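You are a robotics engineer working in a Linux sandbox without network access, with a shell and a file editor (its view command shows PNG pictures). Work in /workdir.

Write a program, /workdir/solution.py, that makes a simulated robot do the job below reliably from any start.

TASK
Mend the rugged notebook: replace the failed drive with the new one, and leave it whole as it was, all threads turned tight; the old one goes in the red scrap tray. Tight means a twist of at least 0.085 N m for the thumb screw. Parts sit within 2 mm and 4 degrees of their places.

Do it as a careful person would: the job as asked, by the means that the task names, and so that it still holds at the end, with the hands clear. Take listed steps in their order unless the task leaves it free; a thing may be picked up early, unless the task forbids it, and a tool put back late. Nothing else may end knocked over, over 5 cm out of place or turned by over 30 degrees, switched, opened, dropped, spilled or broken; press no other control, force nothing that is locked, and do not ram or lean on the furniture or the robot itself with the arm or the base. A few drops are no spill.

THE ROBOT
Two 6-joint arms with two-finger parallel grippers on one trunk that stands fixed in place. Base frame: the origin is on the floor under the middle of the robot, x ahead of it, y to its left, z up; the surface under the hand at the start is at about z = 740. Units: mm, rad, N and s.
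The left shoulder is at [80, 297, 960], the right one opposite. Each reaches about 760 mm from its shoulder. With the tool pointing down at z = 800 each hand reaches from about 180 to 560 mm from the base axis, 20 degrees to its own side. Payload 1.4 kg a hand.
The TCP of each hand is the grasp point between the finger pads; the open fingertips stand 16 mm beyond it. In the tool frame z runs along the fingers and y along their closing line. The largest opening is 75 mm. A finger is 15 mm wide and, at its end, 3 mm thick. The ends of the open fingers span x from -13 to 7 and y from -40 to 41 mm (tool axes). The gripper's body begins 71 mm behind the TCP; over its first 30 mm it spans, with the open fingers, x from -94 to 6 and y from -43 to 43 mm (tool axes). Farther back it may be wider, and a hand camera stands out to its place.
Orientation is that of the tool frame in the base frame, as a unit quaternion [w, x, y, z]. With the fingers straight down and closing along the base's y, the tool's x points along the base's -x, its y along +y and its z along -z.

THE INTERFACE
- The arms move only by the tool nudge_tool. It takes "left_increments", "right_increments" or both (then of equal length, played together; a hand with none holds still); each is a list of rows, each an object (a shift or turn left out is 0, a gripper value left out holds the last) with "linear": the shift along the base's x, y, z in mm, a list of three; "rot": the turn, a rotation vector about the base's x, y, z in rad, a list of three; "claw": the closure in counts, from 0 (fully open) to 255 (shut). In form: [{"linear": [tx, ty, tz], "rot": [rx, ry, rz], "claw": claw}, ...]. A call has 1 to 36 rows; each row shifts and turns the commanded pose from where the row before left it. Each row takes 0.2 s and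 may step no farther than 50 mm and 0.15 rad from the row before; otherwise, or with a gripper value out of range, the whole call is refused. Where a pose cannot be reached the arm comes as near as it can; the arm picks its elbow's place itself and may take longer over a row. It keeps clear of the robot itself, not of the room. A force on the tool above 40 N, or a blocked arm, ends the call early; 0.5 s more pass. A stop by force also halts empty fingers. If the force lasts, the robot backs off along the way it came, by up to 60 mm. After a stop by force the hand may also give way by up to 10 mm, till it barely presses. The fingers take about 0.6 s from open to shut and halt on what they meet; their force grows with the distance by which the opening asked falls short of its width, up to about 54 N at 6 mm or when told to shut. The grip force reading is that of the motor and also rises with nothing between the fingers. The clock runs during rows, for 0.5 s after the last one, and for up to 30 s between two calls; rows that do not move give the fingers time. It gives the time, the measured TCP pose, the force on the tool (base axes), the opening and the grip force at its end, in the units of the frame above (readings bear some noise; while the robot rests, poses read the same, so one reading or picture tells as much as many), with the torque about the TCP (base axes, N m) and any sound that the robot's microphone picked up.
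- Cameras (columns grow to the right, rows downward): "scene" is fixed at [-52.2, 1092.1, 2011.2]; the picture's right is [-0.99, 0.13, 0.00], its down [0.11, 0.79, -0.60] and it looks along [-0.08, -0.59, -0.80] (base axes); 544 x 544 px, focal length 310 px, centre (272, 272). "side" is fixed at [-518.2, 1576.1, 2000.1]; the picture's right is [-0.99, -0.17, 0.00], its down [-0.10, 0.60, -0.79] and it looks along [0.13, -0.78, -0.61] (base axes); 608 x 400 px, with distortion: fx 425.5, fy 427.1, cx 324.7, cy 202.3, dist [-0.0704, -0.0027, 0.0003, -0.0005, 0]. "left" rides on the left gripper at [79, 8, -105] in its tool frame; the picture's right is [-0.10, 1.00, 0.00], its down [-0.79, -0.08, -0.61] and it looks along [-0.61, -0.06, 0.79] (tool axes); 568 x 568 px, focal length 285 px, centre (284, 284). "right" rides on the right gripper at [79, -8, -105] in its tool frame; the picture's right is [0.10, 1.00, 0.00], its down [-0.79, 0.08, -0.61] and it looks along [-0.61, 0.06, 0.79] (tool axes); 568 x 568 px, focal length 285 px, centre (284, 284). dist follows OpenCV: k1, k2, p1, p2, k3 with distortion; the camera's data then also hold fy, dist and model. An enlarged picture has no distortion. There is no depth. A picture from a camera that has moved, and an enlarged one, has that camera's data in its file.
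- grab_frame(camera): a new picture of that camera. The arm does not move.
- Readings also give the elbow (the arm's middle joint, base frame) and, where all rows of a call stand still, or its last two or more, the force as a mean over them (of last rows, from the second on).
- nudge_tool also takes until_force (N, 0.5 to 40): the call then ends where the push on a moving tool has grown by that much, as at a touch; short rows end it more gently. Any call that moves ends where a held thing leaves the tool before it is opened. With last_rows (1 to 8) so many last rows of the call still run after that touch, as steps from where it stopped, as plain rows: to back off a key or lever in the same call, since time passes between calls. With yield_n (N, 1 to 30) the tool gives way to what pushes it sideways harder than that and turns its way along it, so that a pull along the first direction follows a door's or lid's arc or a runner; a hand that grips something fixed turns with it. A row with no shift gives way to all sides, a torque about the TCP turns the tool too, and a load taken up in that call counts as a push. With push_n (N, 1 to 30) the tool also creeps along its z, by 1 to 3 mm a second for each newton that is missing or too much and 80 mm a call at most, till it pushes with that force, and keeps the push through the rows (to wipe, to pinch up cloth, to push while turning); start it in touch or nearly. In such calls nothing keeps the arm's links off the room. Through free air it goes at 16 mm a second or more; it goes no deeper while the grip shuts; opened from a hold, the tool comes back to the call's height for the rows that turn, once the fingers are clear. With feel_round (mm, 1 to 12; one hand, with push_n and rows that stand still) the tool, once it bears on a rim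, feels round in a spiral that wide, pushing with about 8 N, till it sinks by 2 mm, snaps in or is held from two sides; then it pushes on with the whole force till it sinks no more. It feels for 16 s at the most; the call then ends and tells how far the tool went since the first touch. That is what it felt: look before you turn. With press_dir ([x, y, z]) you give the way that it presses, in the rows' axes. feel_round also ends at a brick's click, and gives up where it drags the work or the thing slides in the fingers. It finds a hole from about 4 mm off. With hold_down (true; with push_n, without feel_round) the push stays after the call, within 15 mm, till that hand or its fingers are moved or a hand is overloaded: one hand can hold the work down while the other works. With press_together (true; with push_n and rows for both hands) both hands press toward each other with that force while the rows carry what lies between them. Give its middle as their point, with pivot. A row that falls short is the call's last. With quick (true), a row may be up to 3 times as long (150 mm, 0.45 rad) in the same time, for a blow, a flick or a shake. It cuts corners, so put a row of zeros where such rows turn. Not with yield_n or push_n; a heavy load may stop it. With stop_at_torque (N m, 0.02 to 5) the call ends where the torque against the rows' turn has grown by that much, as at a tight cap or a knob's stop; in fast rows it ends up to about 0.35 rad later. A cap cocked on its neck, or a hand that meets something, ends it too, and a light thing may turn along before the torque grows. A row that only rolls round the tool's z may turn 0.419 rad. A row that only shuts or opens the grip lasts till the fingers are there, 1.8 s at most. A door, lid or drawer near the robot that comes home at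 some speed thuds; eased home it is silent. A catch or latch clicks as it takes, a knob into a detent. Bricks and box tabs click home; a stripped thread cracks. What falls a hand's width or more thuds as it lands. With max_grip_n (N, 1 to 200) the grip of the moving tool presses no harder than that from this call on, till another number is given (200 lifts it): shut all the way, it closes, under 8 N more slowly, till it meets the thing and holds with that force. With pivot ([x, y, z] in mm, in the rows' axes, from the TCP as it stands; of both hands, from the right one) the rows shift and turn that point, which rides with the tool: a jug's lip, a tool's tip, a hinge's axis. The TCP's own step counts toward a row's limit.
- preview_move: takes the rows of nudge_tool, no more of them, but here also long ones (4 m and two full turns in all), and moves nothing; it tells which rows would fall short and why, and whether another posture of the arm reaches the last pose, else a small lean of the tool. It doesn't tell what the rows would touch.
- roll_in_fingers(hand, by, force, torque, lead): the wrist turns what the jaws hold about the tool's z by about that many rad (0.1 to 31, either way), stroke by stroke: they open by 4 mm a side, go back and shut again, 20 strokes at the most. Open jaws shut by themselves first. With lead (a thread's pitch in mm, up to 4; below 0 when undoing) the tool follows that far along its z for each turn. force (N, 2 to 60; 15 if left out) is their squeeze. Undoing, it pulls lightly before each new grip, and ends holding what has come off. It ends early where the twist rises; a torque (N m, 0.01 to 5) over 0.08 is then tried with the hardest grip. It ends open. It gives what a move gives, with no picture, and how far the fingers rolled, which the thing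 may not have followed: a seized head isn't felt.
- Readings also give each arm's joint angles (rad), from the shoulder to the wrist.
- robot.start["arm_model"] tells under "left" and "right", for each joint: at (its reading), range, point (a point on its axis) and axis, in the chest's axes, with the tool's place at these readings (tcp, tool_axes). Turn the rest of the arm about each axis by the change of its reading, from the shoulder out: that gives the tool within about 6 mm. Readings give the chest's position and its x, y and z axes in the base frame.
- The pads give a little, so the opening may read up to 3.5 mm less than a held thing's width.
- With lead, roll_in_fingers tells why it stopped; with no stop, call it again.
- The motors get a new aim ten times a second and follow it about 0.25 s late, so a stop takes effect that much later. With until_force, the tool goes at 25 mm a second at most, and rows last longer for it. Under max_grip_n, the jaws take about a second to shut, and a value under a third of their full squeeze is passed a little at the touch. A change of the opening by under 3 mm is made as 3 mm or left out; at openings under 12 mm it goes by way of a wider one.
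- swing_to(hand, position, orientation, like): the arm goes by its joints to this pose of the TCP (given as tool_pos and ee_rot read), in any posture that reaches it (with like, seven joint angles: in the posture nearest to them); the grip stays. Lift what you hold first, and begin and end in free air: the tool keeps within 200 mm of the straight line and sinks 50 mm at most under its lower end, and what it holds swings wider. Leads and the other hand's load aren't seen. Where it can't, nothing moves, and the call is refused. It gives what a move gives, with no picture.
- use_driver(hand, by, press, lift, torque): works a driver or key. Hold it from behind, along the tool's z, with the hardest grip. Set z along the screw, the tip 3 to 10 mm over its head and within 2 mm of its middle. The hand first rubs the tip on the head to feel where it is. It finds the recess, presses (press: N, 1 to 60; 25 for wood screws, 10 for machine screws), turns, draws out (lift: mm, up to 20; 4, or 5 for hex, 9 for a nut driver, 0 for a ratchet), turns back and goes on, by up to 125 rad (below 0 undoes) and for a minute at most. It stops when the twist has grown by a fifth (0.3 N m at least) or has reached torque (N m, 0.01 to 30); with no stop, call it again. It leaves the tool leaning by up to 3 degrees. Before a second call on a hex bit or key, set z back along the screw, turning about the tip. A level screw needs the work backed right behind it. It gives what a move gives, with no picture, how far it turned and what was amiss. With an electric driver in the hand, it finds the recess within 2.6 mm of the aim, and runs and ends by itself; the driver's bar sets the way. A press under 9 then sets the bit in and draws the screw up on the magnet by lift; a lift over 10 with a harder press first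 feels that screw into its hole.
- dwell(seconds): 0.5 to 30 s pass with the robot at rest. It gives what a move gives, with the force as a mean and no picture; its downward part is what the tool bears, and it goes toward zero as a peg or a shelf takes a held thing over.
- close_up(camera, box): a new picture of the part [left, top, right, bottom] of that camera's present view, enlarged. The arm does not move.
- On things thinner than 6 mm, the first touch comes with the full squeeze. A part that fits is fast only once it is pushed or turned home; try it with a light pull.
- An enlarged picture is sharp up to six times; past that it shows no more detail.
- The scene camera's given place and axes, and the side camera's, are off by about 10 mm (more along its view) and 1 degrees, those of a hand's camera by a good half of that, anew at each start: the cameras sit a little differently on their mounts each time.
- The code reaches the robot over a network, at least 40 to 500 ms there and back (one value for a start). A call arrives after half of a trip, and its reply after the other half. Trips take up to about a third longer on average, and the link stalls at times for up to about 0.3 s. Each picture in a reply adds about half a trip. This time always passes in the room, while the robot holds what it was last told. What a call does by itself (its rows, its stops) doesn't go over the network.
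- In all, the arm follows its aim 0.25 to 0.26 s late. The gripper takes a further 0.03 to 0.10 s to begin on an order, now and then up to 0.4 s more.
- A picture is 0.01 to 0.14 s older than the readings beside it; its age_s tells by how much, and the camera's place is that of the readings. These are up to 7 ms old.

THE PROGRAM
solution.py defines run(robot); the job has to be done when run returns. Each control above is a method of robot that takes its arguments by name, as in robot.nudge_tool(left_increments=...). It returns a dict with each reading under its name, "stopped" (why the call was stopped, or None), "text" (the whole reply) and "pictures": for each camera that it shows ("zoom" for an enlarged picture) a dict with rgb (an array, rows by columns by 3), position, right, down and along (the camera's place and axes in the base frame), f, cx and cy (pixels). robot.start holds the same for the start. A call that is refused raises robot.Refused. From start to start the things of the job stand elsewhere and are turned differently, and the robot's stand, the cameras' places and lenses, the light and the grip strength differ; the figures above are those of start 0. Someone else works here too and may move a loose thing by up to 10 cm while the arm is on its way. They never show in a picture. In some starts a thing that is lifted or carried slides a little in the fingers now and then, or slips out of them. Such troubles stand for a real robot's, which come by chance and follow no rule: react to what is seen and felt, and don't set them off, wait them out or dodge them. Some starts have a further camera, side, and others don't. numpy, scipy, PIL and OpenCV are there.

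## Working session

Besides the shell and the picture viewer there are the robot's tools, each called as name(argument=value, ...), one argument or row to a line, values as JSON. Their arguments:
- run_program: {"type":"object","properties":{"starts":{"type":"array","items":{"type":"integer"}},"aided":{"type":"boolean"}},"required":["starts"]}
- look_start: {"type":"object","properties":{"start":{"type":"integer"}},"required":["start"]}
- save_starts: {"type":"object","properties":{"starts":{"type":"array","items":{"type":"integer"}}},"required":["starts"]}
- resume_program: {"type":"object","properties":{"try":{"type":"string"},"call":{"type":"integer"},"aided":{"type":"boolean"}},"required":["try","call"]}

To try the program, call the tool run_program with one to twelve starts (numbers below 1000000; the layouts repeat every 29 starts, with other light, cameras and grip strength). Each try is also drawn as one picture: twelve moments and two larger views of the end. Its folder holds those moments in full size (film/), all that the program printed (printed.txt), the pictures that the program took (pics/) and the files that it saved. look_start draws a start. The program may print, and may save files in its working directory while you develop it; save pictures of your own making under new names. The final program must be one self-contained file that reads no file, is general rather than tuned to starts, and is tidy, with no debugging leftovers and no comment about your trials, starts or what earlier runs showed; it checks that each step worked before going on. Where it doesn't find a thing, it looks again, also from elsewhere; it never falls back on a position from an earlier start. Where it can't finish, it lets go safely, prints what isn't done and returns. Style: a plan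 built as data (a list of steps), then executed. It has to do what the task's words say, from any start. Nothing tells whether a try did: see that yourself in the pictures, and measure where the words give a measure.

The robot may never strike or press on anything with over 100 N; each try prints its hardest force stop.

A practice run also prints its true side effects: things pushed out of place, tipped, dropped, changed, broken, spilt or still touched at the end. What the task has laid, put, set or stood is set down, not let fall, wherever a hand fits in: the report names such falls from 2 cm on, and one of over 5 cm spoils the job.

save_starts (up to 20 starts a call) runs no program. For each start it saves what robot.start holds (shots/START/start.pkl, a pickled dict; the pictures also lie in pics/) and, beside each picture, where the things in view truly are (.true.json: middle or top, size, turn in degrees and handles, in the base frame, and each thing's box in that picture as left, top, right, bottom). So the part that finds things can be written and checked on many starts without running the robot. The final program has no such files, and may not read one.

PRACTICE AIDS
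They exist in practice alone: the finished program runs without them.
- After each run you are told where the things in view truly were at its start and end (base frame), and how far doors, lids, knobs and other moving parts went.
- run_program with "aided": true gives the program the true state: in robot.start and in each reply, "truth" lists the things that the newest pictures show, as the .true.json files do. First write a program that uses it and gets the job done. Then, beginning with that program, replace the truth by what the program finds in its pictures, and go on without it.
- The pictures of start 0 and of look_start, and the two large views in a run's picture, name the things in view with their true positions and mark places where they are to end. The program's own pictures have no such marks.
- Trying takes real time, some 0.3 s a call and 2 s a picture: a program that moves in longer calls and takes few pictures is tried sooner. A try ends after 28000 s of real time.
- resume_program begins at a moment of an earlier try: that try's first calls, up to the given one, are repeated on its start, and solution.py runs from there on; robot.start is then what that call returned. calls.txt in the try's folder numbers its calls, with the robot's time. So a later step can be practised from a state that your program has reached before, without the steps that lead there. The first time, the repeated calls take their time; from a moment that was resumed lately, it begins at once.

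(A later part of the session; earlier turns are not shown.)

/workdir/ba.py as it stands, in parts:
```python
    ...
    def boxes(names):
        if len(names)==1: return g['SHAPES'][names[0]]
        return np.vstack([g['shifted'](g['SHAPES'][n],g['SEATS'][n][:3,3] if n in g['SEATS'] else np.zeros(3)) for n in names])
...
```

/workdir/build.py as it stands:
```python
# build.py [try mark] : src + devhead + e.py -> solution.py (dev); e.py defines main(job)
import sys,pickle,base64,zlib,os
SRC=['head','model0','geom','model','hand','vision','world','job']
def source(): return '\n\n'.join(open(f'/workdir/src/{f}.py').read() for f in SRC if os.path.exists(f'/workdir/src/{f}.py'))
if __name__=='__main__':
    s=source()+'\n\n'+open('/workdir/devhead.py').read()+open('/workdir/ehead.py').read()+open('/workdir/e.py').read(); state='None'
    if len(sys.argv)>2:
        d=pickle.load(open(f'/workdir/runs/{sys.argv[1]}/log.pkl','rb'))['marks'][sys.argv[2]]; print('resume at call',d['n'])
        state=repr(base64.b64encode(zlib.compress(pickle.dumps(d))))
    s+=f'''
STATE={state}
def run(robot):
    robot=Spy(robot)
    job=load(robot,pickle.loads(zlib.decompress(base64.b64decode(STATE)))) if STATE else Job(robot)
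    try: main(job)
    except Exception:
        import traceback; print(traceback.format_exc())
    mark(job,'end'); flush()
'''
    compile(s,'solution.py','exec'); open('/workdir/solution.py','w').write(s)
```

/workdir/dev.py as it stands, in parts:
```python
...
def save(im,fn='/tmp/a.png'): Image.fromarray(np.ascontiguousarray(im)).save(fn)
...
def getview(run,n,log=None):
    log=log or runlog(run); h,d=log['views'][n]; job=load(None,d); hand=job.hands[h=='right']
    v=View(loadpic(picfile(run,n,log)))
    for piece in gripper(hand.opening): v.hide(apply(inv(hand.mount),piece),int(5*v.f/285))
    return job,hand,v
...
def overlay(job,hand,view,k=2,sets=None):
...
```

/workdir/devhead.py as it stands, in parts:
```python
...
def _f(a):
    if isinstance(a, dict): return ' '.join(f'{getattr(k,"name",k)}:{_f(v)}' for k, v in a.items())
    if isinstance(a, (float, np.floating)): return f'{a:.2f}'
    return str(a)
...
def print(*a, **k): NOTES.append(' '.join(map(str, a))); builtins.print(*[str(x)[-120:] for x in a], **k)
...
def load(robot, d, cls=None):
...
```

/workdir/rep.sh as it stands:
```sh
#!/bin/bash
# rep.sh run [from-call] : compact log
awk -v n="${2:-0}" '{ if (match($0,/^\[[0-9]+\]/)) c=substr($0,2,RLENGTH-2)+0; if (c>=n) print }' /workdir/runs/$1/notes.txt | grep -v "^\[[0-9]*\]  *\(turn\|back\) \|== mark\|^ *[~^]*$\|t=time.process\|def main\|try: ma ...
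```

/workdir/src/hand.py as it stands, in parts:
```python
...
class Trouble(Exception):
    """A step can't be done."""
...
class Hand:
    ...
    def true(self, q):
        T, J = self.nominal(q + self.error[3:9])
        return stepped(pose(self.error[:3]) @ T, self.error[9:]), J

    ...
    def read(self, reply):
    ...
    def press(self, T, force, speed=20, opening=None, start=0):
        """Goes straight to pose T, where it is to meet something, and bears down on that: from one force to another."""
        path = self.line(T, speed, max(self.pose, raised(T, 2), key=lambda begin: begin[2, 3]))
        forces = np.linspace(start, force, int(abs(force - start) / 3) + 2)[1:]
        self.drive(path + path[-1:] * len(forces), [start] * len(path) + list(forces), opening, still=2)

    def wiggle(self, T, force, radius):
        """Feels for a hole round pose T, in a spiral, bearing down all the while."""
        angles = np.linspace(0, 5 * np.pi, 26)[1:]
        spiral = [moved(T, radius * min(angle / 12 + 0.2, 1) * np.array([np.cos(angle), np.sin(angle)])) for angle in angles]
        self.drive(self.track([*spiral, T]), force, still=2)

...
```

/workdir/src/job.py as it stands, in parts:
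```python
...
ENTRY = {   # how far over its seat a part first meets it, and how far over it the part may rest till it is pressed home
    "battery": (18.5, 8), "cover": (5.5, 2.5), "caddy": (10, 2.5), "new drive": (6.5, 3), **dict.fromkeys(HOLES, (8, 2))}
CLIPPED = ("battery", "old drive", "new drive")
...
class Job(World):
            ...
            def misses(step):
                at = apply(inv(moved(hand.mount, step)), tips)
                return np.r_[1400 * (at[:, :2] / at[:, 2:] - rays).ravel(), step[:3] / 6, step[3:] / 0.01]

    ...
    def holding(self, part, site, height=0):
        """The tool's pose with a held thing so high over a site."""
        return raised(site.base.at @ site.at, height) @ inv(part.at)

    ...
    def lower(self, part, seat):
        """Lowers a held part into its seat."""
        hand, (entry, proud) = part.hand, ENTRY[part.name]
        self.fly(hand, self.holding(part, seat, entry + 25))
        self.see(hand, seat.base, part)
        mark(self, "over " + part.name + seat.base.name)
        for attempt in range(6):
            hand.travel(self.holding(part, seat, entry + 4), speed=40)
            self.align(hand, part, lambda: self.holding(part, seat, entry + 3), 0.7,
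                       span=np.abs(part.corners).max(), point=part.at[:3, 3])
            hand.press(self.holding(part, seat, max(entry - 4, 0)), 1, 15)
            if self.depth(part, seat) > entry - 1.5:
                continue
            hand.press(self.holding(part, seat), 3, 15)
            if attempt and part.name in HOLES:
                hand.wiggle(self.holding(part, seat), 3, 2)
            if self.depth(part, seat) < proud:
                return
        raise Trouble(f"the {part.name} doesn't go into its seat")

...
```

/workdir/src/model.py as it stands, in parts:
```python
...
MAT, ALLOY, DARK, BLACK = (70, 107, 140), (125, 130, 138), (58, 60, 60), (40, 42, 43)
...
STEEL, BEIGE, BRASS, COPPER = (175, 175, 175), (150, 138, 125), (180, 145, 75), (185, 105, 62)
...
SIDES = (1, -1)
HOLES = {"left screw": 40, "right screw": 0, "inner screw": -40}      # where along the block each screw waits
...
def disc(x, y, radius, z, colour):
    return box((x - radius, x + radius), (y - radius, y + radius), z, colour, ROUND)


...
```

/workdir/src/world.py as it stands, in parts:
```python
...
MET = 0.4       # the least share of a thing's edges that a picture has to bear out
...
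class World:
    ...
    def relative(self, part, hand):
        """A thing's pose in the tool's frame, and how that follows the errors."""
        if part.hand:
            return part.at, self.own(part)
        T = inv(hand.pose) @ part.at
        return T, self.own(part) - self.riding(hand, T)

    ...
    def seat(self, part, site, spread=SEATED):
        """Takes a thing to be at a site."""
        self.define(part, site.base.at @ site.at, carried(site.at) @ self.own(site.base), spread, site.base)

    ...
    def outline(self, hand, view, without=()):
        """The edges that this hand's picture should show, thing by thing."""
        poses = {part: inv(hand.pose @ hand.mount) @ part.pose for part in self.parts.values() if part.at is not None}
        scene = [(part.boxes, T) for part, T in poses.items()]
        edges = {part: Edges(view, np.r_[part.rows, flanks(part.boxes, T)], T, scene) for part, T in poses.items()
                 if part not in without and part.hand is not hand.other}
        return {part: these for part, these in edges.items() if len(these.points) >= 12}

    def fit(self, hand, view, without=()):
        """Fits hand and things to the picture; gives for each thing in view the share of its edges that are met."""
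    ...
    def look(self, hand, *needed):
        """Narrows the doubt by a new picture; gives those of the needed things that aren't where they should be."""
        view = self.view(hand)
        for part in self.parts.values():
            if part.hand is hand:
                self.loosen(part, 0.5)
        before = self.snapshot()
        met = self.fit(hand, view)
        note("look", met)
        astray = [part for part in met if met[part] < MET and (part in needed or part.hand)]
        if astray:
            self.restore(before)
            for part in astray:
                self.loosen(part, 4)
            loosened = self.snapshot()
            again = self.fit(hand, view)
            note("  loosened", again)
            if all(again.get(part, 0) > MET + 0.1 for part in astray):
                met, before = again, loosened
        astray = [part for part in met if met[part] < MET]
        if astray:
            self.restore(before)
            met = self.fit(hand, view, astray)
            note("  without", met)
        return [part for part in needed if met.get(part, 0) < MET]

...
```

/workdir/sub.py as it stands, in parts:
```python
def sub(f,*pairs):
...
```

View /tmp/a.png

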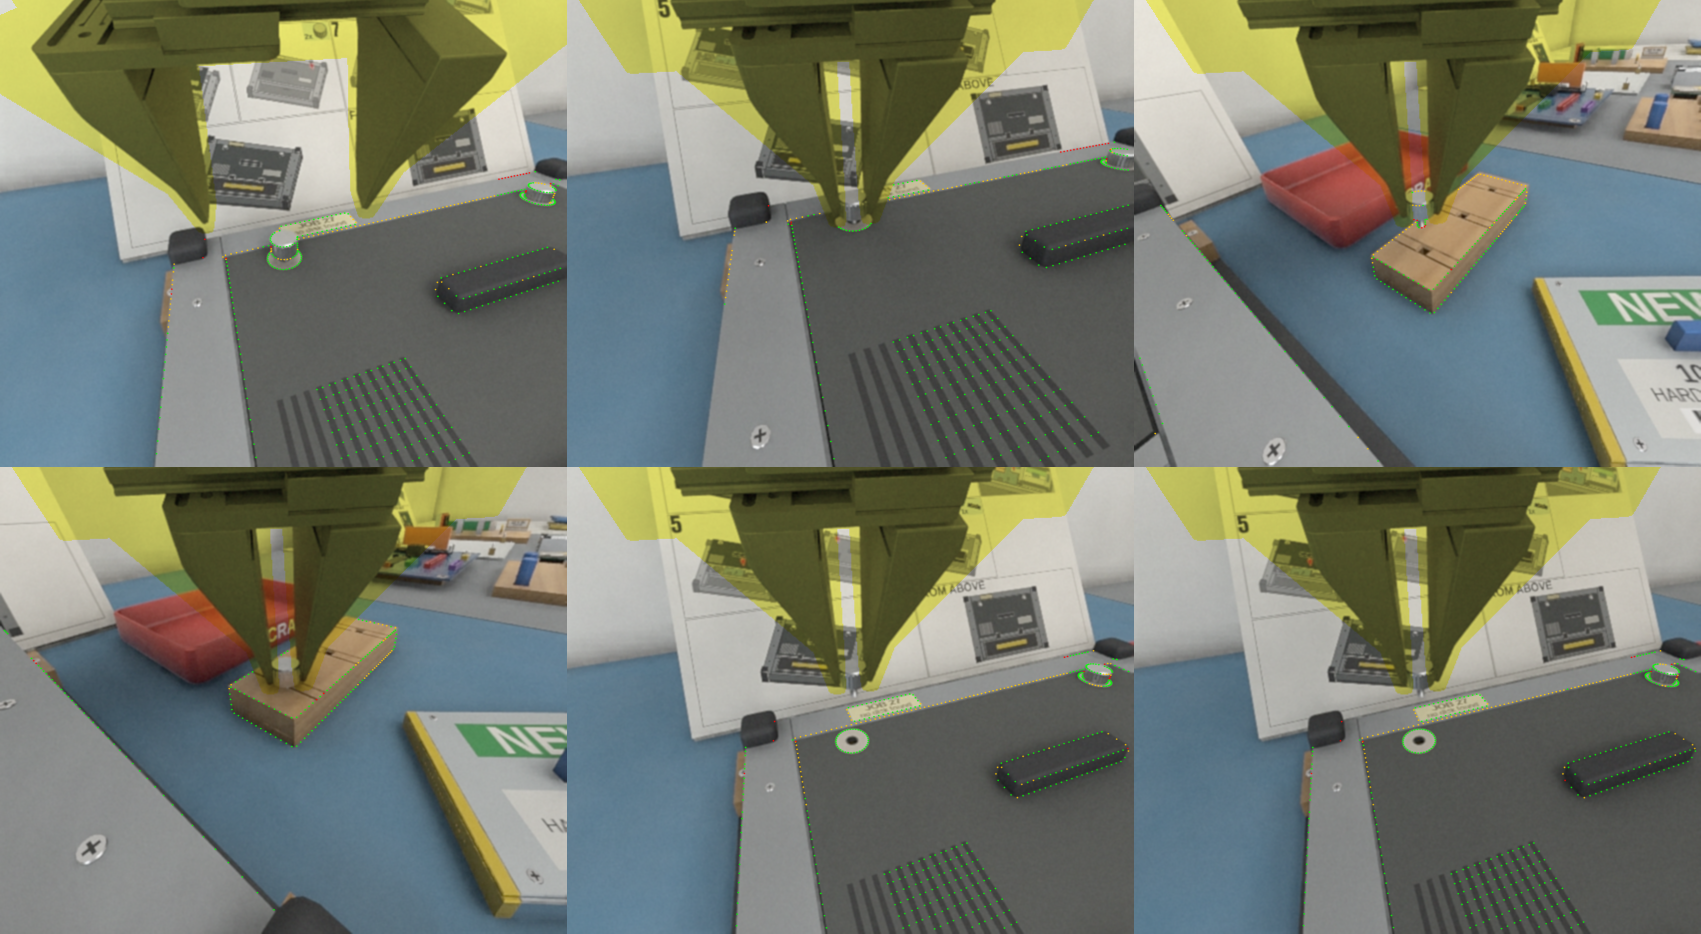

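```bash
cd /workdir && cat > /tmp/z.py <<'E'
exec(open("/workdir/dev.py").read())
job,hand,v=getview('036_start9',134); print(_f(job.fit(hand,v)))
im=overlay(job,hand,v,5); im2=overlay(job,hand,v,5,[])
save(np.vstack([im[1300:1950,950:2840],im2[1300:1950,950:2840]]))
for p,e in job.outline(hand,v).items():
    if p.name=='notebook':
        T=inv(hand.mount)@job.relative(p,hand)[0]; m=e.misses(T,2)[0]
        for o in np.unique(e.owners):
            k=e.owners==o; print(int(o),p.boxes[int(o),:6],k.sum(),np.isnan(m[k]).sum(),np.nanmean(m[k]) if np.isfinite(m[k]).any() else 0, e.weights[k].mean(), e.points[k].mean(0))
E
python /tmp/z.py; python - <<'E'
import json
for s in (0,1,2,3,11,13):
    t=json.load(open(f'/workdir/shots/{s}/pics/000_scene.true.json'))
    t=t if isinstance(t,list) else t.get('things',t)
    print(s,[(x['name'][:14],x.get('centre') or x.get('top'),x.get('size'),x.get('yaw')) for x in t if any(k in x['name'] for k in ('leaf','notebook','sheet','instr','manual'))])
print([x['name'] for x in t])
E
```

```text
notebook:0.42 cover:0.97 right screw:0.79
0 [-40.   92.  119.5 130.    6.   46. ] 2 1 0.33867327110586765 0.8159914050609859 [ 89.   124.75  46.  ]
1 [  88.5   92.  -119.5  119.5    6.    46. ] 73 1 1.457833568284806 0.6319828101219719 [88.5   8.58 46.  ]
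2 [ -40.    92.  -130.  -119.5    6.    46. ] 6 0 0.28792333298635525 0.6933190084349765 [  83.   -121.25   46.  ]
4 [-107.  107.  130.  145.    6.   46.] 25 1 0.08058081510320415 0.8237023229790263 [ 49.91 145.    46.  ]
5 [-107.  107. -145. -130.    6.   46.] 1 0 0.09264375597235264 1.0 [  90.42 -130.     46.  ]
6 [  92.  107. -130.  130.    6.   46.] 12 3 0.26586276522259855 0.5777533099332857 [105.75 -93.47  46.  ]
12 [ 90.7 104.4  37.   83.5  46.   46. ] 38 0 0.10431139072192926 0.5008334630665959 [97.55 60.25 46.  ]
31 [-36.5  88.5 114.1 119.5   6.   43.1] 1 0 -1.5644511738010058 0.7849613434743536 [ 88.5  118.15  43.1 ]
0 [('rugged noteboo', [535.0, 215.0, 771.0], [294.0, 218.0, 50.0], -90.0)]
1 [('rugged noteboo', [435.0, 165.0, 771.0], [294.0, 218.0, 50.0], -90.0), ('notebook leafl', [678.0, 206.0, 873.0], [420.0, 193.0, 265.0], -90.0)]
2 [('rugged noteboo', [485.0, 115.0, 771.0], [294.0, 218.0, 50.0], -90.0)]
3 [('rugged noteboo', [485.0, 165.0, 771.0], [294.0, 218.0, 50.0], -90.0), ('notebook leafl', [724.0, 187.0, 873.0], [420.0, 193.0, 265.0], -89.0)]
11 [('rugged noteboo', [485.0, 215.0, 771.0], [294.0, 218.0, 50.0], -90.0)]
13 [('rugged noteboo', [385.0, 215.0, 771.0], [294.0, 218.0, 50.0], -90.0), ('notebook leafl', [616.0, 317.0, 873.0], [420.0, 193.0, 265.0], -90.0)]
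['service cover', 'drive', 'clip-in battery', 'thumb screw', 'thumb screw', 'red scrap tray', 'rugged notebook', 'screw block', 'red scrap tray', 'cooler clip', 'steel thumb nut', 'notebook leaflet', 'cooler clip', 'steel thumb nut', 'parts block', 'beeper']
```

View /tmp/a.png

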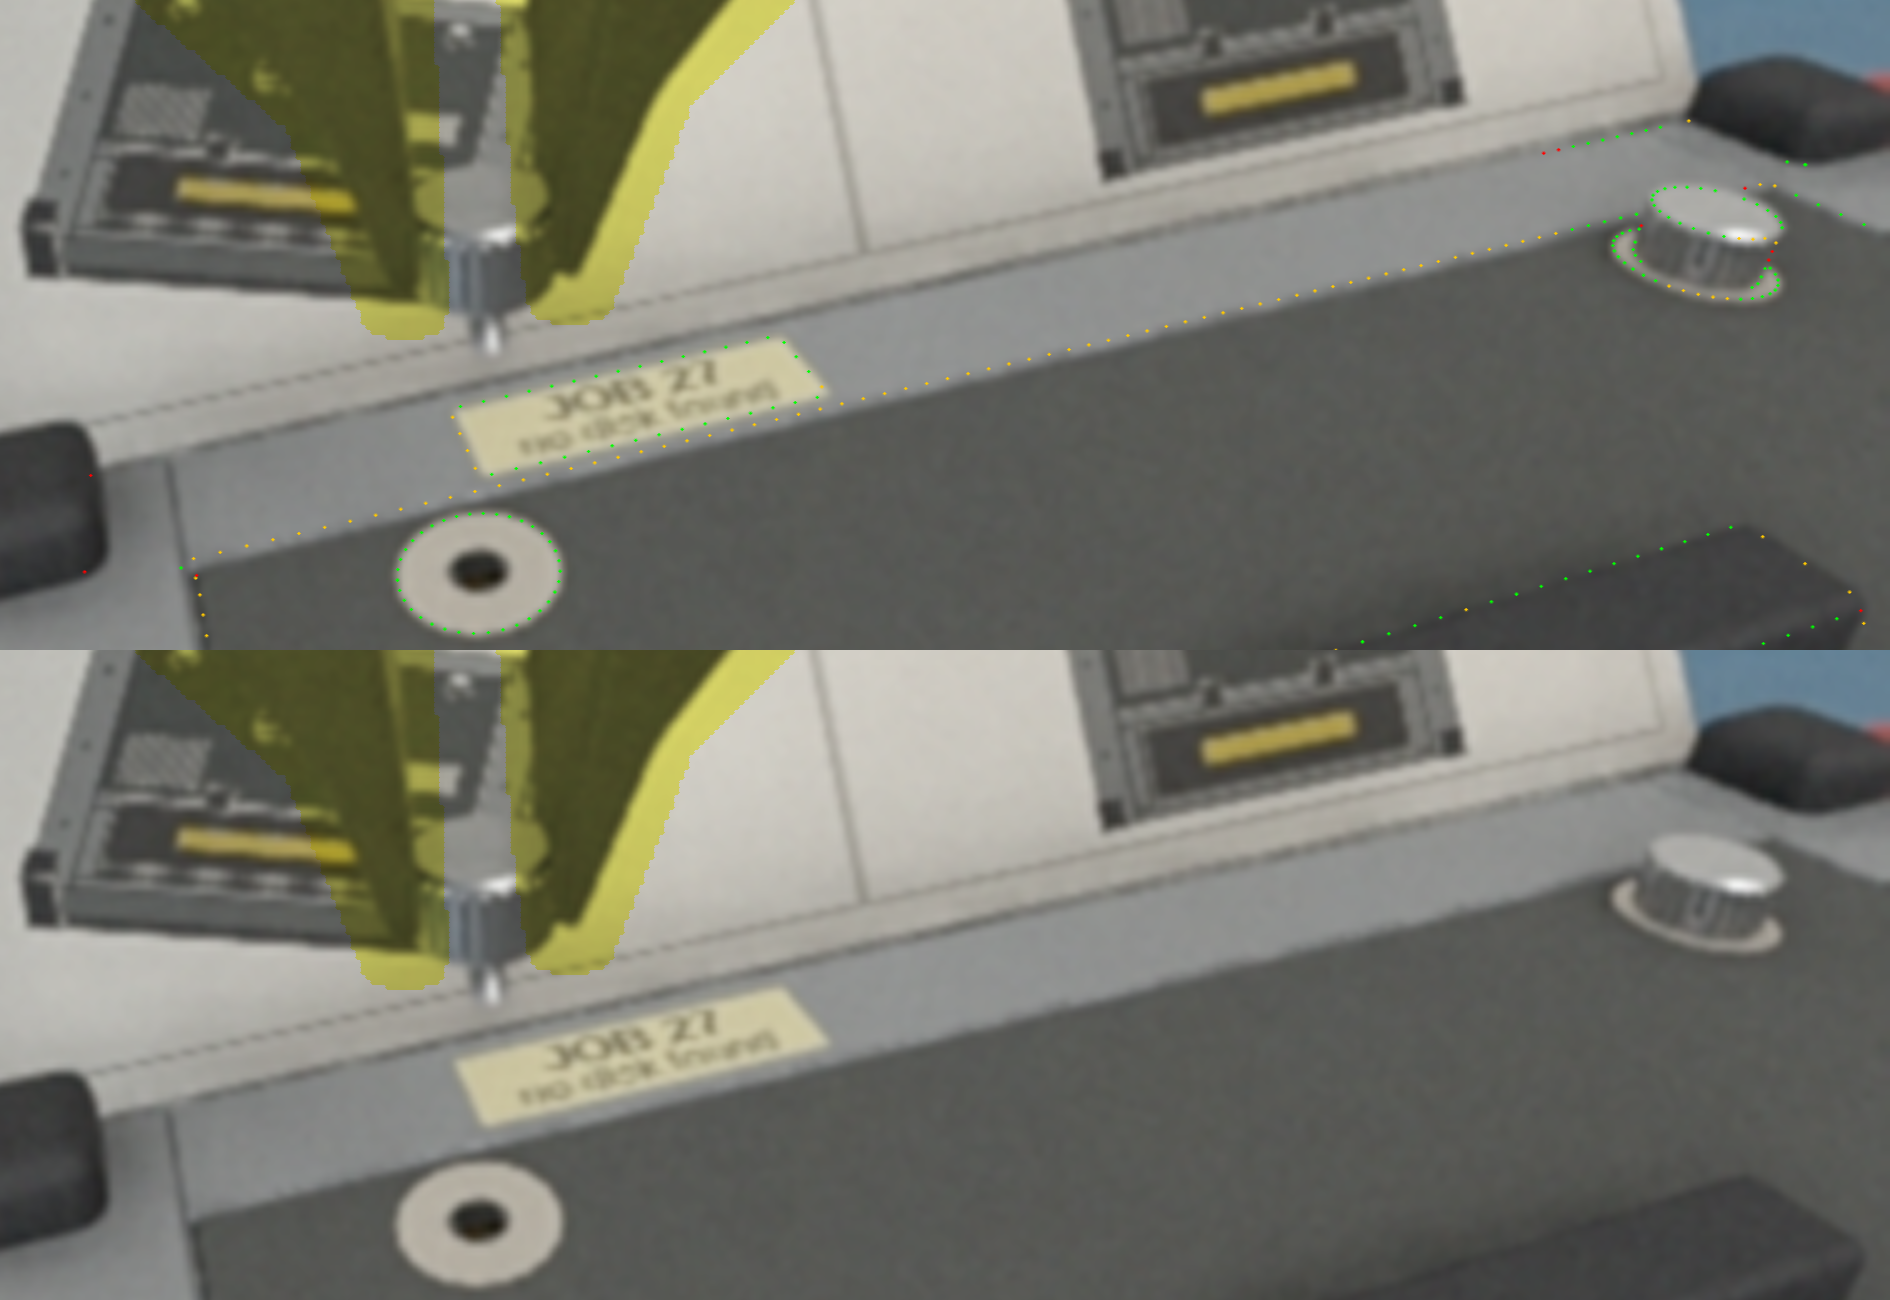

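```bash
cd /workdir && cat shares.py sub.py tpl.py; nproc
```

```text
exec(open('/workdir/dev.py').read())
from collections import defaultdict
R=defaultdict(list); rng=np.random.default_rng(0)
for run in sys.argv[1:]:
    L=runlog(run)
    for n in L['views']:
        job,hand,v=getview(run,n,L)
        if job.notebook.at is None or n<14: continue
        s=job.snapshot(); met=job.fit(hand,v)
        for p,m in met.items(): R[p.name].append((round(m,2),run[-7:],n))
        job.restore(s)
        c=[p for p in met if p.name in('cover','battery','caddy','old drive','new drive','tray')]
        if c:
            p=c[rng.integers(len(c))]; a=rng.uniform(0,6.3); d=rng.uniform(12,40); p.at=stepped(p.at,[d*np.cos(a),d*np.sin(a),0,0,0,0]); m=job.fit(hand,v).get(p)
            if m is not None: R['off '+p.name].append((round(m,2),run[-7:],n))
for k,v in sorted(R.items()):
    v=sorted((float(a),b,c) for a,b,c in v); print(k,len(v),'median',v[len(v)//2][0],v[-4:] if 'off' in k else v[:5])
def sub(f,*pairs):
    f='/workdir/'+f; s=open(f).read()
    for p in pairs:
        if len(p)==3:
            a,z,b=p; assert s.count(a)==1,(f,a,s.count(a)); i=s.index(a); j=s.index(z,i+1) if z else len(s); s=s[:i]+b+s[j:]
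        else:
            a,b=p; assert s.count(a)==1,(f,a,s.count(a)); s=s.replace(a,b)
    open(f,'w').write(s)
import re
RX=re.compile(r'\$([a-z][a-z0-9]*)(=(-?[\d.]*\d))?')
def read():
    t=open('/workdir/model.tpl').read(); return t,{m[1]:float(m[3]) for m in RX.finditer(t) if m[3]}
def fill(t,P,nd=None): return RX.sub(lambda m: (f'{round(P[m[1]],nd):g}' if nd else f'({P[m[1]]!r})'),t)
def write(P=None):
    t,P0=read(); P=P or P0
    open('/workdir/model.tpl','w').write(RX.sub(lambda m: f'${m[1]}={round(P[m[1]],1):g}' if m[3] else m[0],t))
    open('/workdir/src/model.py','w').write(fill(t,P,1))
if __name__=='__main__': write()
2
```

```bash
cd /workdir && python - <<'E'
from sub import sub
sub('model.tpl',("(180, 130, 80), (165","(150, 120, 88), (165"),
 ("*(disc(50, s * $sy, $wr=9, $ch, BEIGE) for s in SIDES)],","*(disc(50, s * $sy, radius, z, colour) for s in SIDES for radius, z, colour in (($wr=9, $ch, BEIGE), (3.2, $ch + 0.01, BLACK)))],"))
E
python tpl.py; sed -i 's/from collections import defaultdict/from collections import defaultdict\nif os.environ.get("X"): exec(open("\/workdir\/src\/vision.py").read().replace("0.6 * contrast",os.environ["X"]+" * contrast"))/' shares.py
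(time X=0.6 python shares.py 034_start5 036_start13 > /tmp/s1.txt) 2>&1 | grep real & (X=0.42 python shares.py 034_start5 036_start13 > /tmp/s2.txt); wait; cat /tmp/s1.txt; echo; cat /tmp/s2.txt
```

```text
real	6m10.523s
battery 39 median 0.93 [(0.13, '_start5', 559), (0.47, '_start5', 243), (0.59, 'start13', 28), (0.6, 'start13', 69), (0.66, '_start5', 22)]
block 49 median 0.97 [(0.7, 'start13', 112), (0.8, 'start13', 222), (0.81, 'start13', 85), (0.82, 'start13', 83), (0.83, 'start13', 90)]
caddy 27 median 0.93 [(0.58, '_start5', 356), (0.66, '_start5', 367), (0.71, '_start5', 411), (0.75, '_start5', 168), (0.8, '_start5', 205)]
cover 89 median 0.92 [(0.42, '_start5', 224), (0.43, '_start5', 229), (0.44, '_start5', 329), (0.44, '_start5', 343), (0.45, '_start5', 348)]
inner screw 15 median 1.0 [(0.83, '_start5', 218), (0.86, '_start5', 163), (0.92, '_start5', 214), (0.94, '_start5', 411), (0.97, '_start5', 166)]
left screw 74 median 0.87 [(0.43, 'start13', 85), (0.62, 'start13', 96), (0.63, '_start5', 152), (0.71, 'start13', 90), (0.73, 'start13', 83)]
new drive 19 median 0.88 [(0.7, '_start5', 367), (0.8, '_start5', 411), (0.81, '_start5', 294), (0.84, '_start5', 277), (0.86, '_start5', 275)]
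notebook 154 median 0.85 [(0.3, 'start13', 167), (0.35, 'start13', 76), (0.38, 'start13', 220), (0.42, '_start5', 240), (0.48, 'start13', 74)]
off battery 23 median 0.07 [(0.17, '_start5', 15), (0.17, 'start13', 30), (0.3, '_start5', 574), (1.0, '_start5', 141)]
off caddy 10 median 0.11 [(0.15, '_start5', 218), (0.17, '_start5', 369), (0.18, '_start5', 343), (0.55, '_start5', 163)]
off cover 49 median 0.02 [(0.34, '_start5', 409), (0.46, '_start5', 488), (0.56, 'start13', 69), (0.6, 'start13', 67)]
off new drive 11 median 0.07 [(0.09, '_start5', 271), (0.1, '_start5', 354), (0.25, '_start5', 358), (0.84, '_start5', 265)]
off old drive 26 median 0.08 [(0.22, '_start5', 168), (0.24, '_start5', 360), (0.29, '_start5', 240), (0.58, '_start5', 437)]
off tray 7 median 0.01 [(0.01, '_start5', 542), (0.02, '_start5', 332), (0.12, '_start5', 493), (0.41, '_start5', 434)]
old drive 42 median 0.9 [(0.38, '_start5', 261), (0.5, '_start5', 294), (0.66, '_start5', 292), (0.82, '_start5', 323), (0.83, '_start5', 356)]
right screw 36 median 1.0 [(0.63, '_start5', 22), (0.76, '_start5', 568), (0.79, 'start13', 22), (0.85, '_start5', 30), (0.86, '_start5', 146)]
tray 26 median 0.23 [(0.0, '_start5', 561), (0.0, '_start5', 563), (0.0, '_start5', 566), (0.0, '_start5', 568), (0.01, '_start5', 559)]

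battery 39 median 0.93 [(0.13, '_start5', 559), (0.47, '_start5', 243), (0.59, 'start13', 28), (0.6, 'start13', 69), (0.63, 'start13', 22)]
block 49 median 0.97 [(0.7, 'start13', 112), (0.78, 'start13', 222), (0.81, 'start13', 85), (0.82, 'start13', 83), (0.83, 'start13', 90)]
caddy 26 median 0.95 [(0.83, '_start5', 356), (0.85, '_start5', 358), (0.88, '_start5', 222), (0.89, '_start5', 354), (0.91, '_start5', 351)]
cover 89 median 0.92 [(0.42, '_start5', 224), (0.43, '_start5', 229), (0.44, '_start5', 329), (0.44, '_start5', 343), (0.45, '_start5', 348)]
inner screw 15 median 1.0 [(0.71, '_start5', 163), (0.83, '_start5', 218), (0.92, '_start5', 214), (0.97, '_start5', 166), (0.98, '_start5', 212)]
left screw 72 median 0.87 [(0.43, 'start13', 85), (0.62, 'start13', 96), (0.64, '_start5', 152), (0.71, 'start13', 90), (0.73, 'start13', 83)]
new drive 19 median 0.88 [(0.7, '_start5', 367), (0.82, '_start5', 294), (0.82, '_start5', 411), (0.84, '_start5', 277), (0.86, '_start5', 275)]
notebook 154 median 0.84 [(0.3, 'start13', 167), (0.41, '_start5', 240), (0.49, '_start5', 236), (0.59, '_start5', 205), (0.6, '_start5', 234)]
off battery 28 median 0.06 [(0.17, '_start5', 15), (0.19, 'start13', 69), (1.0, '_start5', 141), (1.0, '_start5', 540)]
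off caddy 8 median 0.11 [(0.11, '_start5', 229), (0.13, '_start5', 218), (0.19, '_start5', 369), (0.2, '_start5', 343)]
off cover 47 median 0.01 [(0.14, 'start13', 20), (0.17, 'start13', 224), (0.33, 'start13', 220), (0.34, '_start5', 409)]
off new drive 11 median 0.08 [(0.09, '_start5', 271), (0.09, '_start5', 354), (0.23, '_start5', 358), (0.84, '_start5', 265)]
off old drive 25 median 0.08 [(0.21, '_start5', 231), (0.22, '_start5', 168), (0.22, '_start5', 360), (0.29, '_start5', 240)]
off tray 4 median 0.06 [(0.0, '_start5', 356), (0.02, '_start5', 332), (0.06, '_start5', 367), (0.09, '_start5', 423)]
old drive 41 median 0.91 [(0.43, '_start5', 261), (0.57, '_start5', 294), (0.77, '_start5', 292), (0.81, '_start5', 356), (0.82, '_start5', 323)]
right screw 36 median 1.0 [(0.5, '_start5', 22), (0.74, 'start13', 22), (0.79, '_start5', 568), (0.85, '_start5', 30), (0.85, '_start5', 574)]
tray 17 median 0.2 [(0.05, '_start5', 360), (0.08, '_start5', 356), (0.09, '_start5', 358), (0.09, '_start5', 367), (0.09, '_start5', 411)]
```

```bash
cd /workdir && python - <<'E'
from sub import sub
sub('src/vision.py',("0.6 * contrast","0.42 * contrast"))
sub('src/world.py',("        return [part for part in needed if met.get(part, 0) < MET]","        return [part for part in needed if met.get(part, 0) < MET and not (part.hand and part.name in HOLES)]"))
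sub('src/job.py',
 ('**dict.fromkeys(HOLES, (8, 2))}','"block": (8, 4),\n    **dict.fromkeys(HOLES, (3.8, 2))}'),
 ("        hand, (entry, proud) = part.hand, ENTRY[part.name]\n","        hand, (entry, proud) = part.hand, ENTRY.get(seat.base.name, ENTRY[part.name])\n"),
 ("            if self.depth(part, seat) > entry - 1.5:\n","        raise Trouble(f\"the {part.name} doesn't go into",
  """            depth = self.depth(part, seat)
            if depth > entry - 1.5 and part.name in HOLES:
                hand.wiggle(self.holding(part, seat), 2, 2)
                depth = self.depth(part, seat)
            if depth > entry - 1.5:
                continue
            hand.press(self.holding(part, seat), 3, 15)
            if self.depth(part, seat) < proud:
                return
"""))
E
sed -i 's/if os.environ.get("X").*//' shares.py; python build.py; grep -n "def lower" -A26 src/job.py
```

```text
273:    def lower(self, part, seat):
274-        """Lowers a held part into its seat."""
275-        hand, (entry, proud) = part.hand, ENTRY.get(seat.base.name, ENTRY[part.name])
276-        self.fly(hand, self.holding(part, seat, entry + 25))
277-        self.see(hand, seat.base, part)
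278-        mark(self, "over " + part.name + seat.base.name)
279-        for attempt in range(6):
280-            hand.travel(self.holding(part, seat, entry + 4), speed=40)
281-            self.align(hand, part, lambda: self.holding(part, seat, entry + 3), 0.7,
282-                       span=np.abs(part.corners).max(), point=part.at[:3, 3])
283-            hand.press(self.holding(part, seat, max(entry - 4, 0)), 1, 15)
284-            depth = self.depth(part, seat)
285-            if depth > entry - 1.5 and part.name in HOLES:
286-                hand.wiggle(self.holding(part, seat), 2, 2)
287-                depth = self.depth(part, seat)
288-            if depth > entry - 1.5:
289-                continue
290-            hand.press(self.holding(part, seat), 3, 15)
291-            if self.depth(part, seat) < proud:
292-                return
293-        raise Trouble(f"the {part.name} doesn't go into its seat")
294-
295-    def click(self, part, seat):
296-        """Presses a clip-in part till it is heard to snap home, or else withstands a light pull."""
297-        hand = part.hand
298-        for force in (16, 24, 31):
299-            hand.press(self.holding(part, seat), force)
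```

run_program(
  starts=[9,0,13,5],
  aided=true,
)

```text
start 9: the program ran to its end; ended at 854 s after 403 calls; force stops 0; side effects: none; picture: runs/037_start9/film.png
truly, at the start (base frame, mm): service cover middle [511.0, 115.0, 789.0], turned -90.0 degrees; drive middle [347.0, -133.0, 750.0], turned -144.0 degrees; clip-in battery middle [423.0, 115.0, 782.0], turned -90.0 degrees; thumb screw middle [561.0, 27.0, 786.0], turned -90.0 degrees; red scrap tray top [563.0, -167.0, 744.0], turned -93.0 degrees; white precision screwdriver middle [330.0, 645.0, 747.0], turned -178.0 degrees; blue precision screwdriver middle [372.0, 645.0, 747.0], turned 4.0 degrees; red precision screwdriver middle [422.0, 645.0, 747.0], turned 4.0 degrees; screw block middle [460.0, -150.0, 748.0], turned -90.0 degrees; yellow precision screwdriver middle [471.0, 645.0, 747.0], turned 2.0 degrees; green precision screwdriver middle [319.0, 781.0, 747.0], turned -5.0 degrees; orange precision screwdriver middle [378.0, 780.0, 747.0], turned 177.0 degrees; black precision screwdriver middle [419.0, 781.0, 747.0], turned -5.0 degrees; steel thumb nut middle [331.0, -415.0, 757.0], turned 90.0 degrees; rugged notebook middle [485.0, 115.0, 771.0], turned -90.0 degrees; red scrap tray middle [563.0, -167.0, 752.0], turned -93.0 degrees
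truly, at the end (base frame, mm): service cover middle [511.0, 116.0, 789.0], turned -90.0 degrees; drive middle [347.0, -133.0, 750.0], turned -144.0 degrees; clip-in battery middle [423.0, 116.0, 782.0], turned -90.0 degrees; thumb screw middle [561.0, 28.0, 786.0], turned -90.0 degrees; red scrap tray top [563.0, -167.0, 744.0], turned -93.0 degrees; steel thumb nut middle [331.0, -415.0, 757.0], turned 90.0 degrees; cooler clip middle [379.0, -415.0, 762.0], turned -90.0 degrees; steel thumb nut middle [331.0, -461.0, 757.0], turned 90.0 degrees; cooler clip middle [379.0, -460.0, 762.0], turned -90.0 degrees; rugged notebook middle [485.0, 116.0, 771.0], turned -90.0 degrees; steel thumb nut middle [331.0, -507.0, 757.0], turned 90.0 degrees; parts block middle [355.0, -485.0, 746.0], turned -90.0 degrees; beeper middle [379.0, -505.0, 754.0], turned -90.0 degrees; steel thumb nut middle [331.0, -553.0, 757.0], turned 90.0 degrees; screw block middle [458.0, -149.0, 748.0], turned -88.0 degrees; notebook leaflet middle [743.0, 102.0, 873.0], turned -90.0 degrees
the left screw doesn't go into its seat
stopped in row 4 (left hand): the held thing left the tool; the commanded pose is now the measured one
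I find no way for the left screw
I find no way for the left screw
I find no way for the left screw
I find no way for the left screw
^^^^^^^^^^^^^^^^^^^^^^^^^^^^^^^^^^^
  File "solution.py", line 1463, in step
    assert ok
           ^^
AssertionError

start 0: the program ran to its end; ended at 1052 s after 484 calls; force stops 0; side effects: none; picture: runs/037_start0/film.png
truly, at the start (base frame, mm): service cover middle [561.0, 215.0, 789.0], turned -90.0 degrees; drive middle [396.0, -91.0, 750.0], turned -44.0 degrees; clip-in battery middle [473.0, 215.0, 782.0], turned -90.0 degrees; thumb screw middle [611.0, 303.0, 786.0], turned -90.0 degrees; thumb screw middle [611.0, 127.0, 786.0], turned -90.0 degrees; red scrap tray top [639.0, -67.0, 744.0], turned -78.0 degrees; screw block middle [510.0, -50.0, 748.0], turned -90.0 degrees; steel thumb nut middle [381.0, -315.0, 757.0], turned 90.0 degrees; rugged notebook middle [535.0, 215.0, 771.0], turned -90.0 degrees; cooler clip middle [429.0, -315.0, 762.0], turned -90.0 degrees; steel thumb nut middle [381.0, -361.0, 757.0], turned 90.0 degrees; cooler clip middle [429.0, -360.0, 762.0], turned -90.0 degrees; parts block middle [405.0, -385.0, 746.0], turned -90.0 degrees; steel thumb nut middle [381.0, -407.0, 757.0], turned 90.0 degrees; beeper middle [429.0, -405.0, 754.0], turned -90.0 degrees; red scrap tray middle [639.0, -67.0, 752.0], turned -78.0 degrees
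truly, at the end (base frame, mm): service cover middle [561.0, 216.0, 789.0], turned -90.0 degrees; drive middle [396.0, -91.0, 750.0], turned -44.0 degrees; clip-in battery middle [473.0, 215.0, 782.0], turned -90.0 degrees; thumb screw middle [611.0, 304.0, 791.0], turned 125.0 degrees; thumb screw middle [611.0, 128.0, 786.0], turned -90.0 degrees; red scrap tray top [639.0, -67.0, 744.0], turned -78.0 degrees; rugged notebook middle [535.0, 216.0, 771.0], turned -90.0 degrees; notebook leaflet middle [789.0, 249.0, 873.0], turned -89.0 degrees; steel thumb nut middle [381.0, -407.0, 757.0], turned 90.0 degrees; steel thumb nut middle [381.0, -453.0, 757.0], turned 90.0 degrees; steel thumb nut middle [381.0, -361.0, 757.0], turned 90.0 degrees; beeper middle [429.0, -405.0, 754.0], turned -90.0 degrees; cooler clip middle [429.0, -360.0, 762.0], turned -90.0 degrees; parts block middle [405.0, -385.0, 746.0], turned -90.0 degrees; steel thumb nut middle [381.0, -315.0, 757.0], turned 90.0 degrees; cooler clip middle [429.0, -315.0, 762.0], turned -90.0 degrees
the left screw doesn't sit in its place

start 13: the program ran to its end; ended at 325 s after 140 calls; force stops 0; side effects: wl cover screw is still touched; wl leaflet is still touched; picture: runs/037_start13/film.png
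truly, at the start (base frame, mm): service cover middle [411.0, 215.0, 789.0], turned -90.0 degrees; drive middle [237.0, -125.0, 750.0], turned 110.0 degrees; clip-in battery middle [323.0, 215.0, 782.0], turned -90.0 degrees; thumb screw middle [461.0, 303.0, 786.0], turned -90.0 degrees; thumb screw middle [461.0, 127.0, 786.0], turned -90.0 degrees; red scrap tray top [474.0, -65.0, 744.0], turned -86.0 degrees; rugged notebook middle [385.0, 215.0, 771.0], turned -90.0 degrees; screw block middle [360.0, -50.0, 748.0], turned -90.0 degrees; red scrap tray middle [474.0, -65.0, 752.0], turned -86.0 degrees; cooler clip middle [279.0, -315.0, 762.0], turned -90.0 degrees; steel thumb nut middle [231.0, -315.0, 757.0], turned 90.0 degrees; notebook leaflet middle [616.0, 317.0, 873.0], turned -90.0 degrees; cooler clip middle [279.0, -360.0, 762.0], turned -90.0 degrees; steel thumb nut middle [231.0, -361.0, 757.0], turned 90.0 degrees; parts block middle [255.0, -385.0, 746.0], turned -90.0 degrees; beeper middle [279.0, -405.0, 754.0], turned -90.0 degrees
truly, at the end (base frame, mm): service cover middle [411.0, 215.0, 789.0], turned -90.0 degrees; drive middle [237.0, -125.0, 750.0], turned 110.0 degrees; clip-in battery middle [323.0, 215.0, 782.0], turned -90.0 degrees; thumb screw middle [506.0, 303.0, 790.0], turned 139.0 degrees; thumb screw middle [461.0, 127.0, 786.0], turned -90.0 degrees; red scrap tray top [474.0, -65.0, 744.0], turned -86.0 degrees; notebook leaflet middle [658.0, 319.0, 876.0], turned -90.0 degrees; rugged notebook middle [385.0, 215.0, 771.0], turned -90.0 degrees; beeper middle [279.0, -405.0, 754.0], turned -90.0 degrees; cooler clip middle [279.0, -360.0, 762.0], turned -90.0 degrees; steel thumb nut middle [231.0, -407.0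, 757.0], turned 90.0 degrees; steel thumb nut middle [231.0, -453.0, 757.0], turned 90.0 degrees; parts block middle [255.0, -385.0, 746.0], turned -90.0 degrees; steel thumb nut middle [231.0, -361.0, 757.0], turned 90.0 degrees; cooler clip middle [279.0, -315.0, 762.0], turned -90.0 degrees; steel thumb nut middle [231.0, -315.0, 757.0], turned 90.0 degrees
topped in row 3 (left hand): the arm was blocked (hand on something outside); the commanded pose is now the measured one
the left hand doesn't reach that far
the left hand doesn't reach that far
the left hand doesn't reach that far
the left hand doesn't reach that far
^^^^^^^^^^^^^^^^^^^^^^^^^^^^^^^^^^^
  File "solution.py", line 1463, in step
    assert ok
           ^^
AssertionError

start 5: the program ran to its end; ended at 580 s after 275 calls; force stops 0; side effects: none; picture: runs/037_start5/film.png
truly, at the start (base frame, mm): service cover middle [461.0, 165.0, 789.0], turned -90.0 degrees; drive middle [295.0, -132.0, 750.0], turned 125.0 degrees; clip-in battery middle [373.0, 165.0, 782.0], turned -90.0 degrees; thumb screw middle [511.0, 253.0, 786.0], turned -90.0 degrees; thumb screw middle [511.0, 77.0, 786.0], turned -90.0 degrees; red scrap tray top [585.0, -131.0, 744.0], turned -91.0 degrees; rugged notebook middle [435.0, 165.0, 771.0], turned -90.0 degrees; screw block middle [410.0, -100.0, 748.0], turned -90.0 degrees; notebook leaflet middle [679.0, 224.0, 873.0], turned -91.0 degrees; steel thumb nut middle [281.0, -365.0, 757.0], turned 90.0 degrees; cooler clip middle [329.0, -365.0, 762.0], turned -90.0 degrees; steel thumb nut middle [281.0, -411.0, 757.0], turned 90.0 degrees; cooler clip middle [329.0, -410.0, 762.0], turned -90.0 degrees; red scrap tray middle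 [585.0, -131.0, 752.0], turned -91.0 degrees; parts block middle [305.0, -435.0, 746.0], turned -90.0 degrees
truly, at the end (base frame, mm): service cover middle [461.0, 165.0, 789.0], turned -90.0 degrees; drive middle [295.0, -132.0, 750.0], turned 125.0 degrees; clip-in battery middle [373.0, 165.0, 782.0], turned -90.0 degrees; thumb screw middle [504.0, 246.0, 792.0], turned 134.0 degrees; thumb screw middle [511.0, 77.0, 786.0], turned -90.0 degrees; red scrap tray top [585.0, -131.0, 744.0], turned -91.0 degrees; rugged notebook middle [435.0, 165.0, 771.0], turned -90.0 degrees; notebook leaflet middle [679.0, 224.0, 873.0], turned -91.0 degrees; cooler clip middle [329.0, -410.0, 762.0], turned -90.0 degrees; cooler clip middle [329.0, -365.0, 762.0], turned -90.0 degrees; steel thumb nut middle [281.0, -411.0, 757.0], turned 90.0 degrees; beeper middle [329.0, -455.0, 754.0], turned -90.0 degrees; steel thumb nut middle [281.0, -457.0, 757.0], turned 90.0 degrees; steel thumb nut middle [281.0, -365.0, 757.0], turned 90.0 degrees; parts block middle [305.0, -435.0, 746.0], turned -90.0 degrees; steel thumb nut middle [281.0, -503.0, 757.0], turned 90.0 degrees
I don't see the left screw where it should be
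I don't see the left screw where it should be
the fingers have missed the left screw
the fingers have missed the left screw
the fingers have missed the left screw
^^^^^^^^^^^^^^^^^^^^^^^^^^^^^^^^^^^
  File "solution.py", line 1463, in step
    assert ok
           ^^
AssertionError
```

```bash
cd /workdir && ./rep.sh 037_start13 72 190 | head -70
```

```text
[74] look nb:0.78 cover:0.98 left screw:1.00 right screw:0.90
[76] look nb:0.81 cover:0.96 left screw:1.00
[77]   align 0.77 [ 0.18  0.41 -2.37 -0.53 -0.45  0.13]
[78]   at grip [-0.19  0.11  0.19  0.17 -0.06  0.  ] [ 0.61 -0.35  1.36]
[79]   shut 12.60 [-0.09  0.69 -1.09 -0.11 -0.17  0.13]
[80] look nb:0.85 cover:0.96 left screw:1.00
[81]   lifted [-0.43 -0.05 14.58 -0.01  0.01 -0.  ] [ 0.26  0.27 -2.11]
[84] look block:0.65 left screw:0.92
[86] look block:0.78 left screw:0.80
[87]   align 0.60 [-0.09 -0.32 -0.83 -0.7   0.16  0.02]
[88] look block:0.86 left screw:0.81
[88]   align 0.65 [ 0.05  0.02 -0.35 -1.71  0.87  0.05]
[90] look block:0.88 left screw:0.90
[90]   offset [-0.5   0.22  1.77 -0.29  0.01 -0.22] 1.80
[92] look block:0.98 left screw:0.90
[92]   offset [-0.1   0.97  0.81  0.16  0.09  0.15] 0.84
[96] look block:0.91 left screw:0.91
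[96]   offset [ 0.24  0.93  0.01 -0.   -0.    0.17] 0.01
[96] #### done s0 stow cpu 1.84 time 258.60 [(cover, [411, 215, 789], -90, 0), (drive, [237, -125, 750], 110, 0), (battery, [323, 215, 782], -90, 0), (S, [361, -89, 756], 83, 0), (S, [461, 1
[96] route left screw left 12.80 0.25 notebook [76.  88.  50.8] 0.01
[99] look block:0.92 left screw:0.92
[101] look block:0.99 left screw:0.91
[102]   align 0.50 [-0.2  -0.43 -0.57  0.08  0.15 -0.08]
[103]   at grip [ 0.18 -0.09  1.76 -0.28 -0.16  0.06] [-0.22  0.    1.46]
[104]   shut 12.60 [-0.97 -0.44 -0.49 -0.37  0.24 -0.04]
[105] look block:0.98 left screw:0.40
[108] look nb:0.82 cover:0.96 right screw:1.00
[110] look nb:0.75 cover:0.96 left screw:0.35
[110]   loosened nb:0.73 cover:0.95 left screw:0.55
[116]   align 5.74 [ 8.99  0.79 -4.12  1.56 29.15  5.47]
[117] look nb:0.78 cover:0.91 left screw:0.17
[117]   loosened nb:0.78 cover:0.90 left screw:0.29
[117]   without nb:0.78 cover:0.90
[123]   align 4.44 [ 6.06  0.22 -4.42  0.78 22.47  4.86]
[124] look nb:0.69 cover:0.78 left screw:0.40
[124]   loosened nb:0.69 cover:0.79 left screw:0.49
[124]   without nb:0.68 cover:0.80
[130]   align 3.89 [ 3.94  0.73 -3.86  0.61 18.3   4.19]
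[131] look nb:0.53 cover:0.74 left screw:0.20
[131]   loosened nb:0.58 cover:0.74 left screw:0.26
[131]   without nb:0.54 cover:0.74
[137]   align 7.09 [-1.04  1.17 -6.02  0.47 17.35  3.54]
[139] look nb:0.71 cover:0.65 left screw:0.04
[139]   loosened nb:0.70 cover:0.65
[139]   without nb:0.71 cover:0.70
[139]   offset [  6.41   0.38  13.99  -0.18 -10.45  -0.32] 15.26
[140] STOP stopped in row 3 (left hand): the arm was blocked (hand on something outside); the commanded pose is now the measured one
stopped in row 3 (left hand): the arm was blocked (hand on something outside); the commanded pose is now the measured one
the left hand doesnt reach that far
the left hand doesnt reach that far
the left hand doesnt reach that far
the left hand doesnt reach that far
[140] #### FAILED b0 back cpu 4.01 time 324.70 [(cover, [411, 215, 789], -90, 0), (drive, [237, -125, 750], 110, 0), (battery, [323, 215, 782], -90, 0), (S, [479, 303, 802], 139, 29), (S, [4
Traceback (most recent call last):
  File "solution.py", line 1477, in run
  File "solution.py", line 1471, in main
    step(job,fb{k},back,lambda job: job.deliver(S,[job.socket(job.notebook, raised(SEATS[S.name], LOOSE))], H))
  File "solution.py", line 1463, in step
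    assert ok
AssertionError
```

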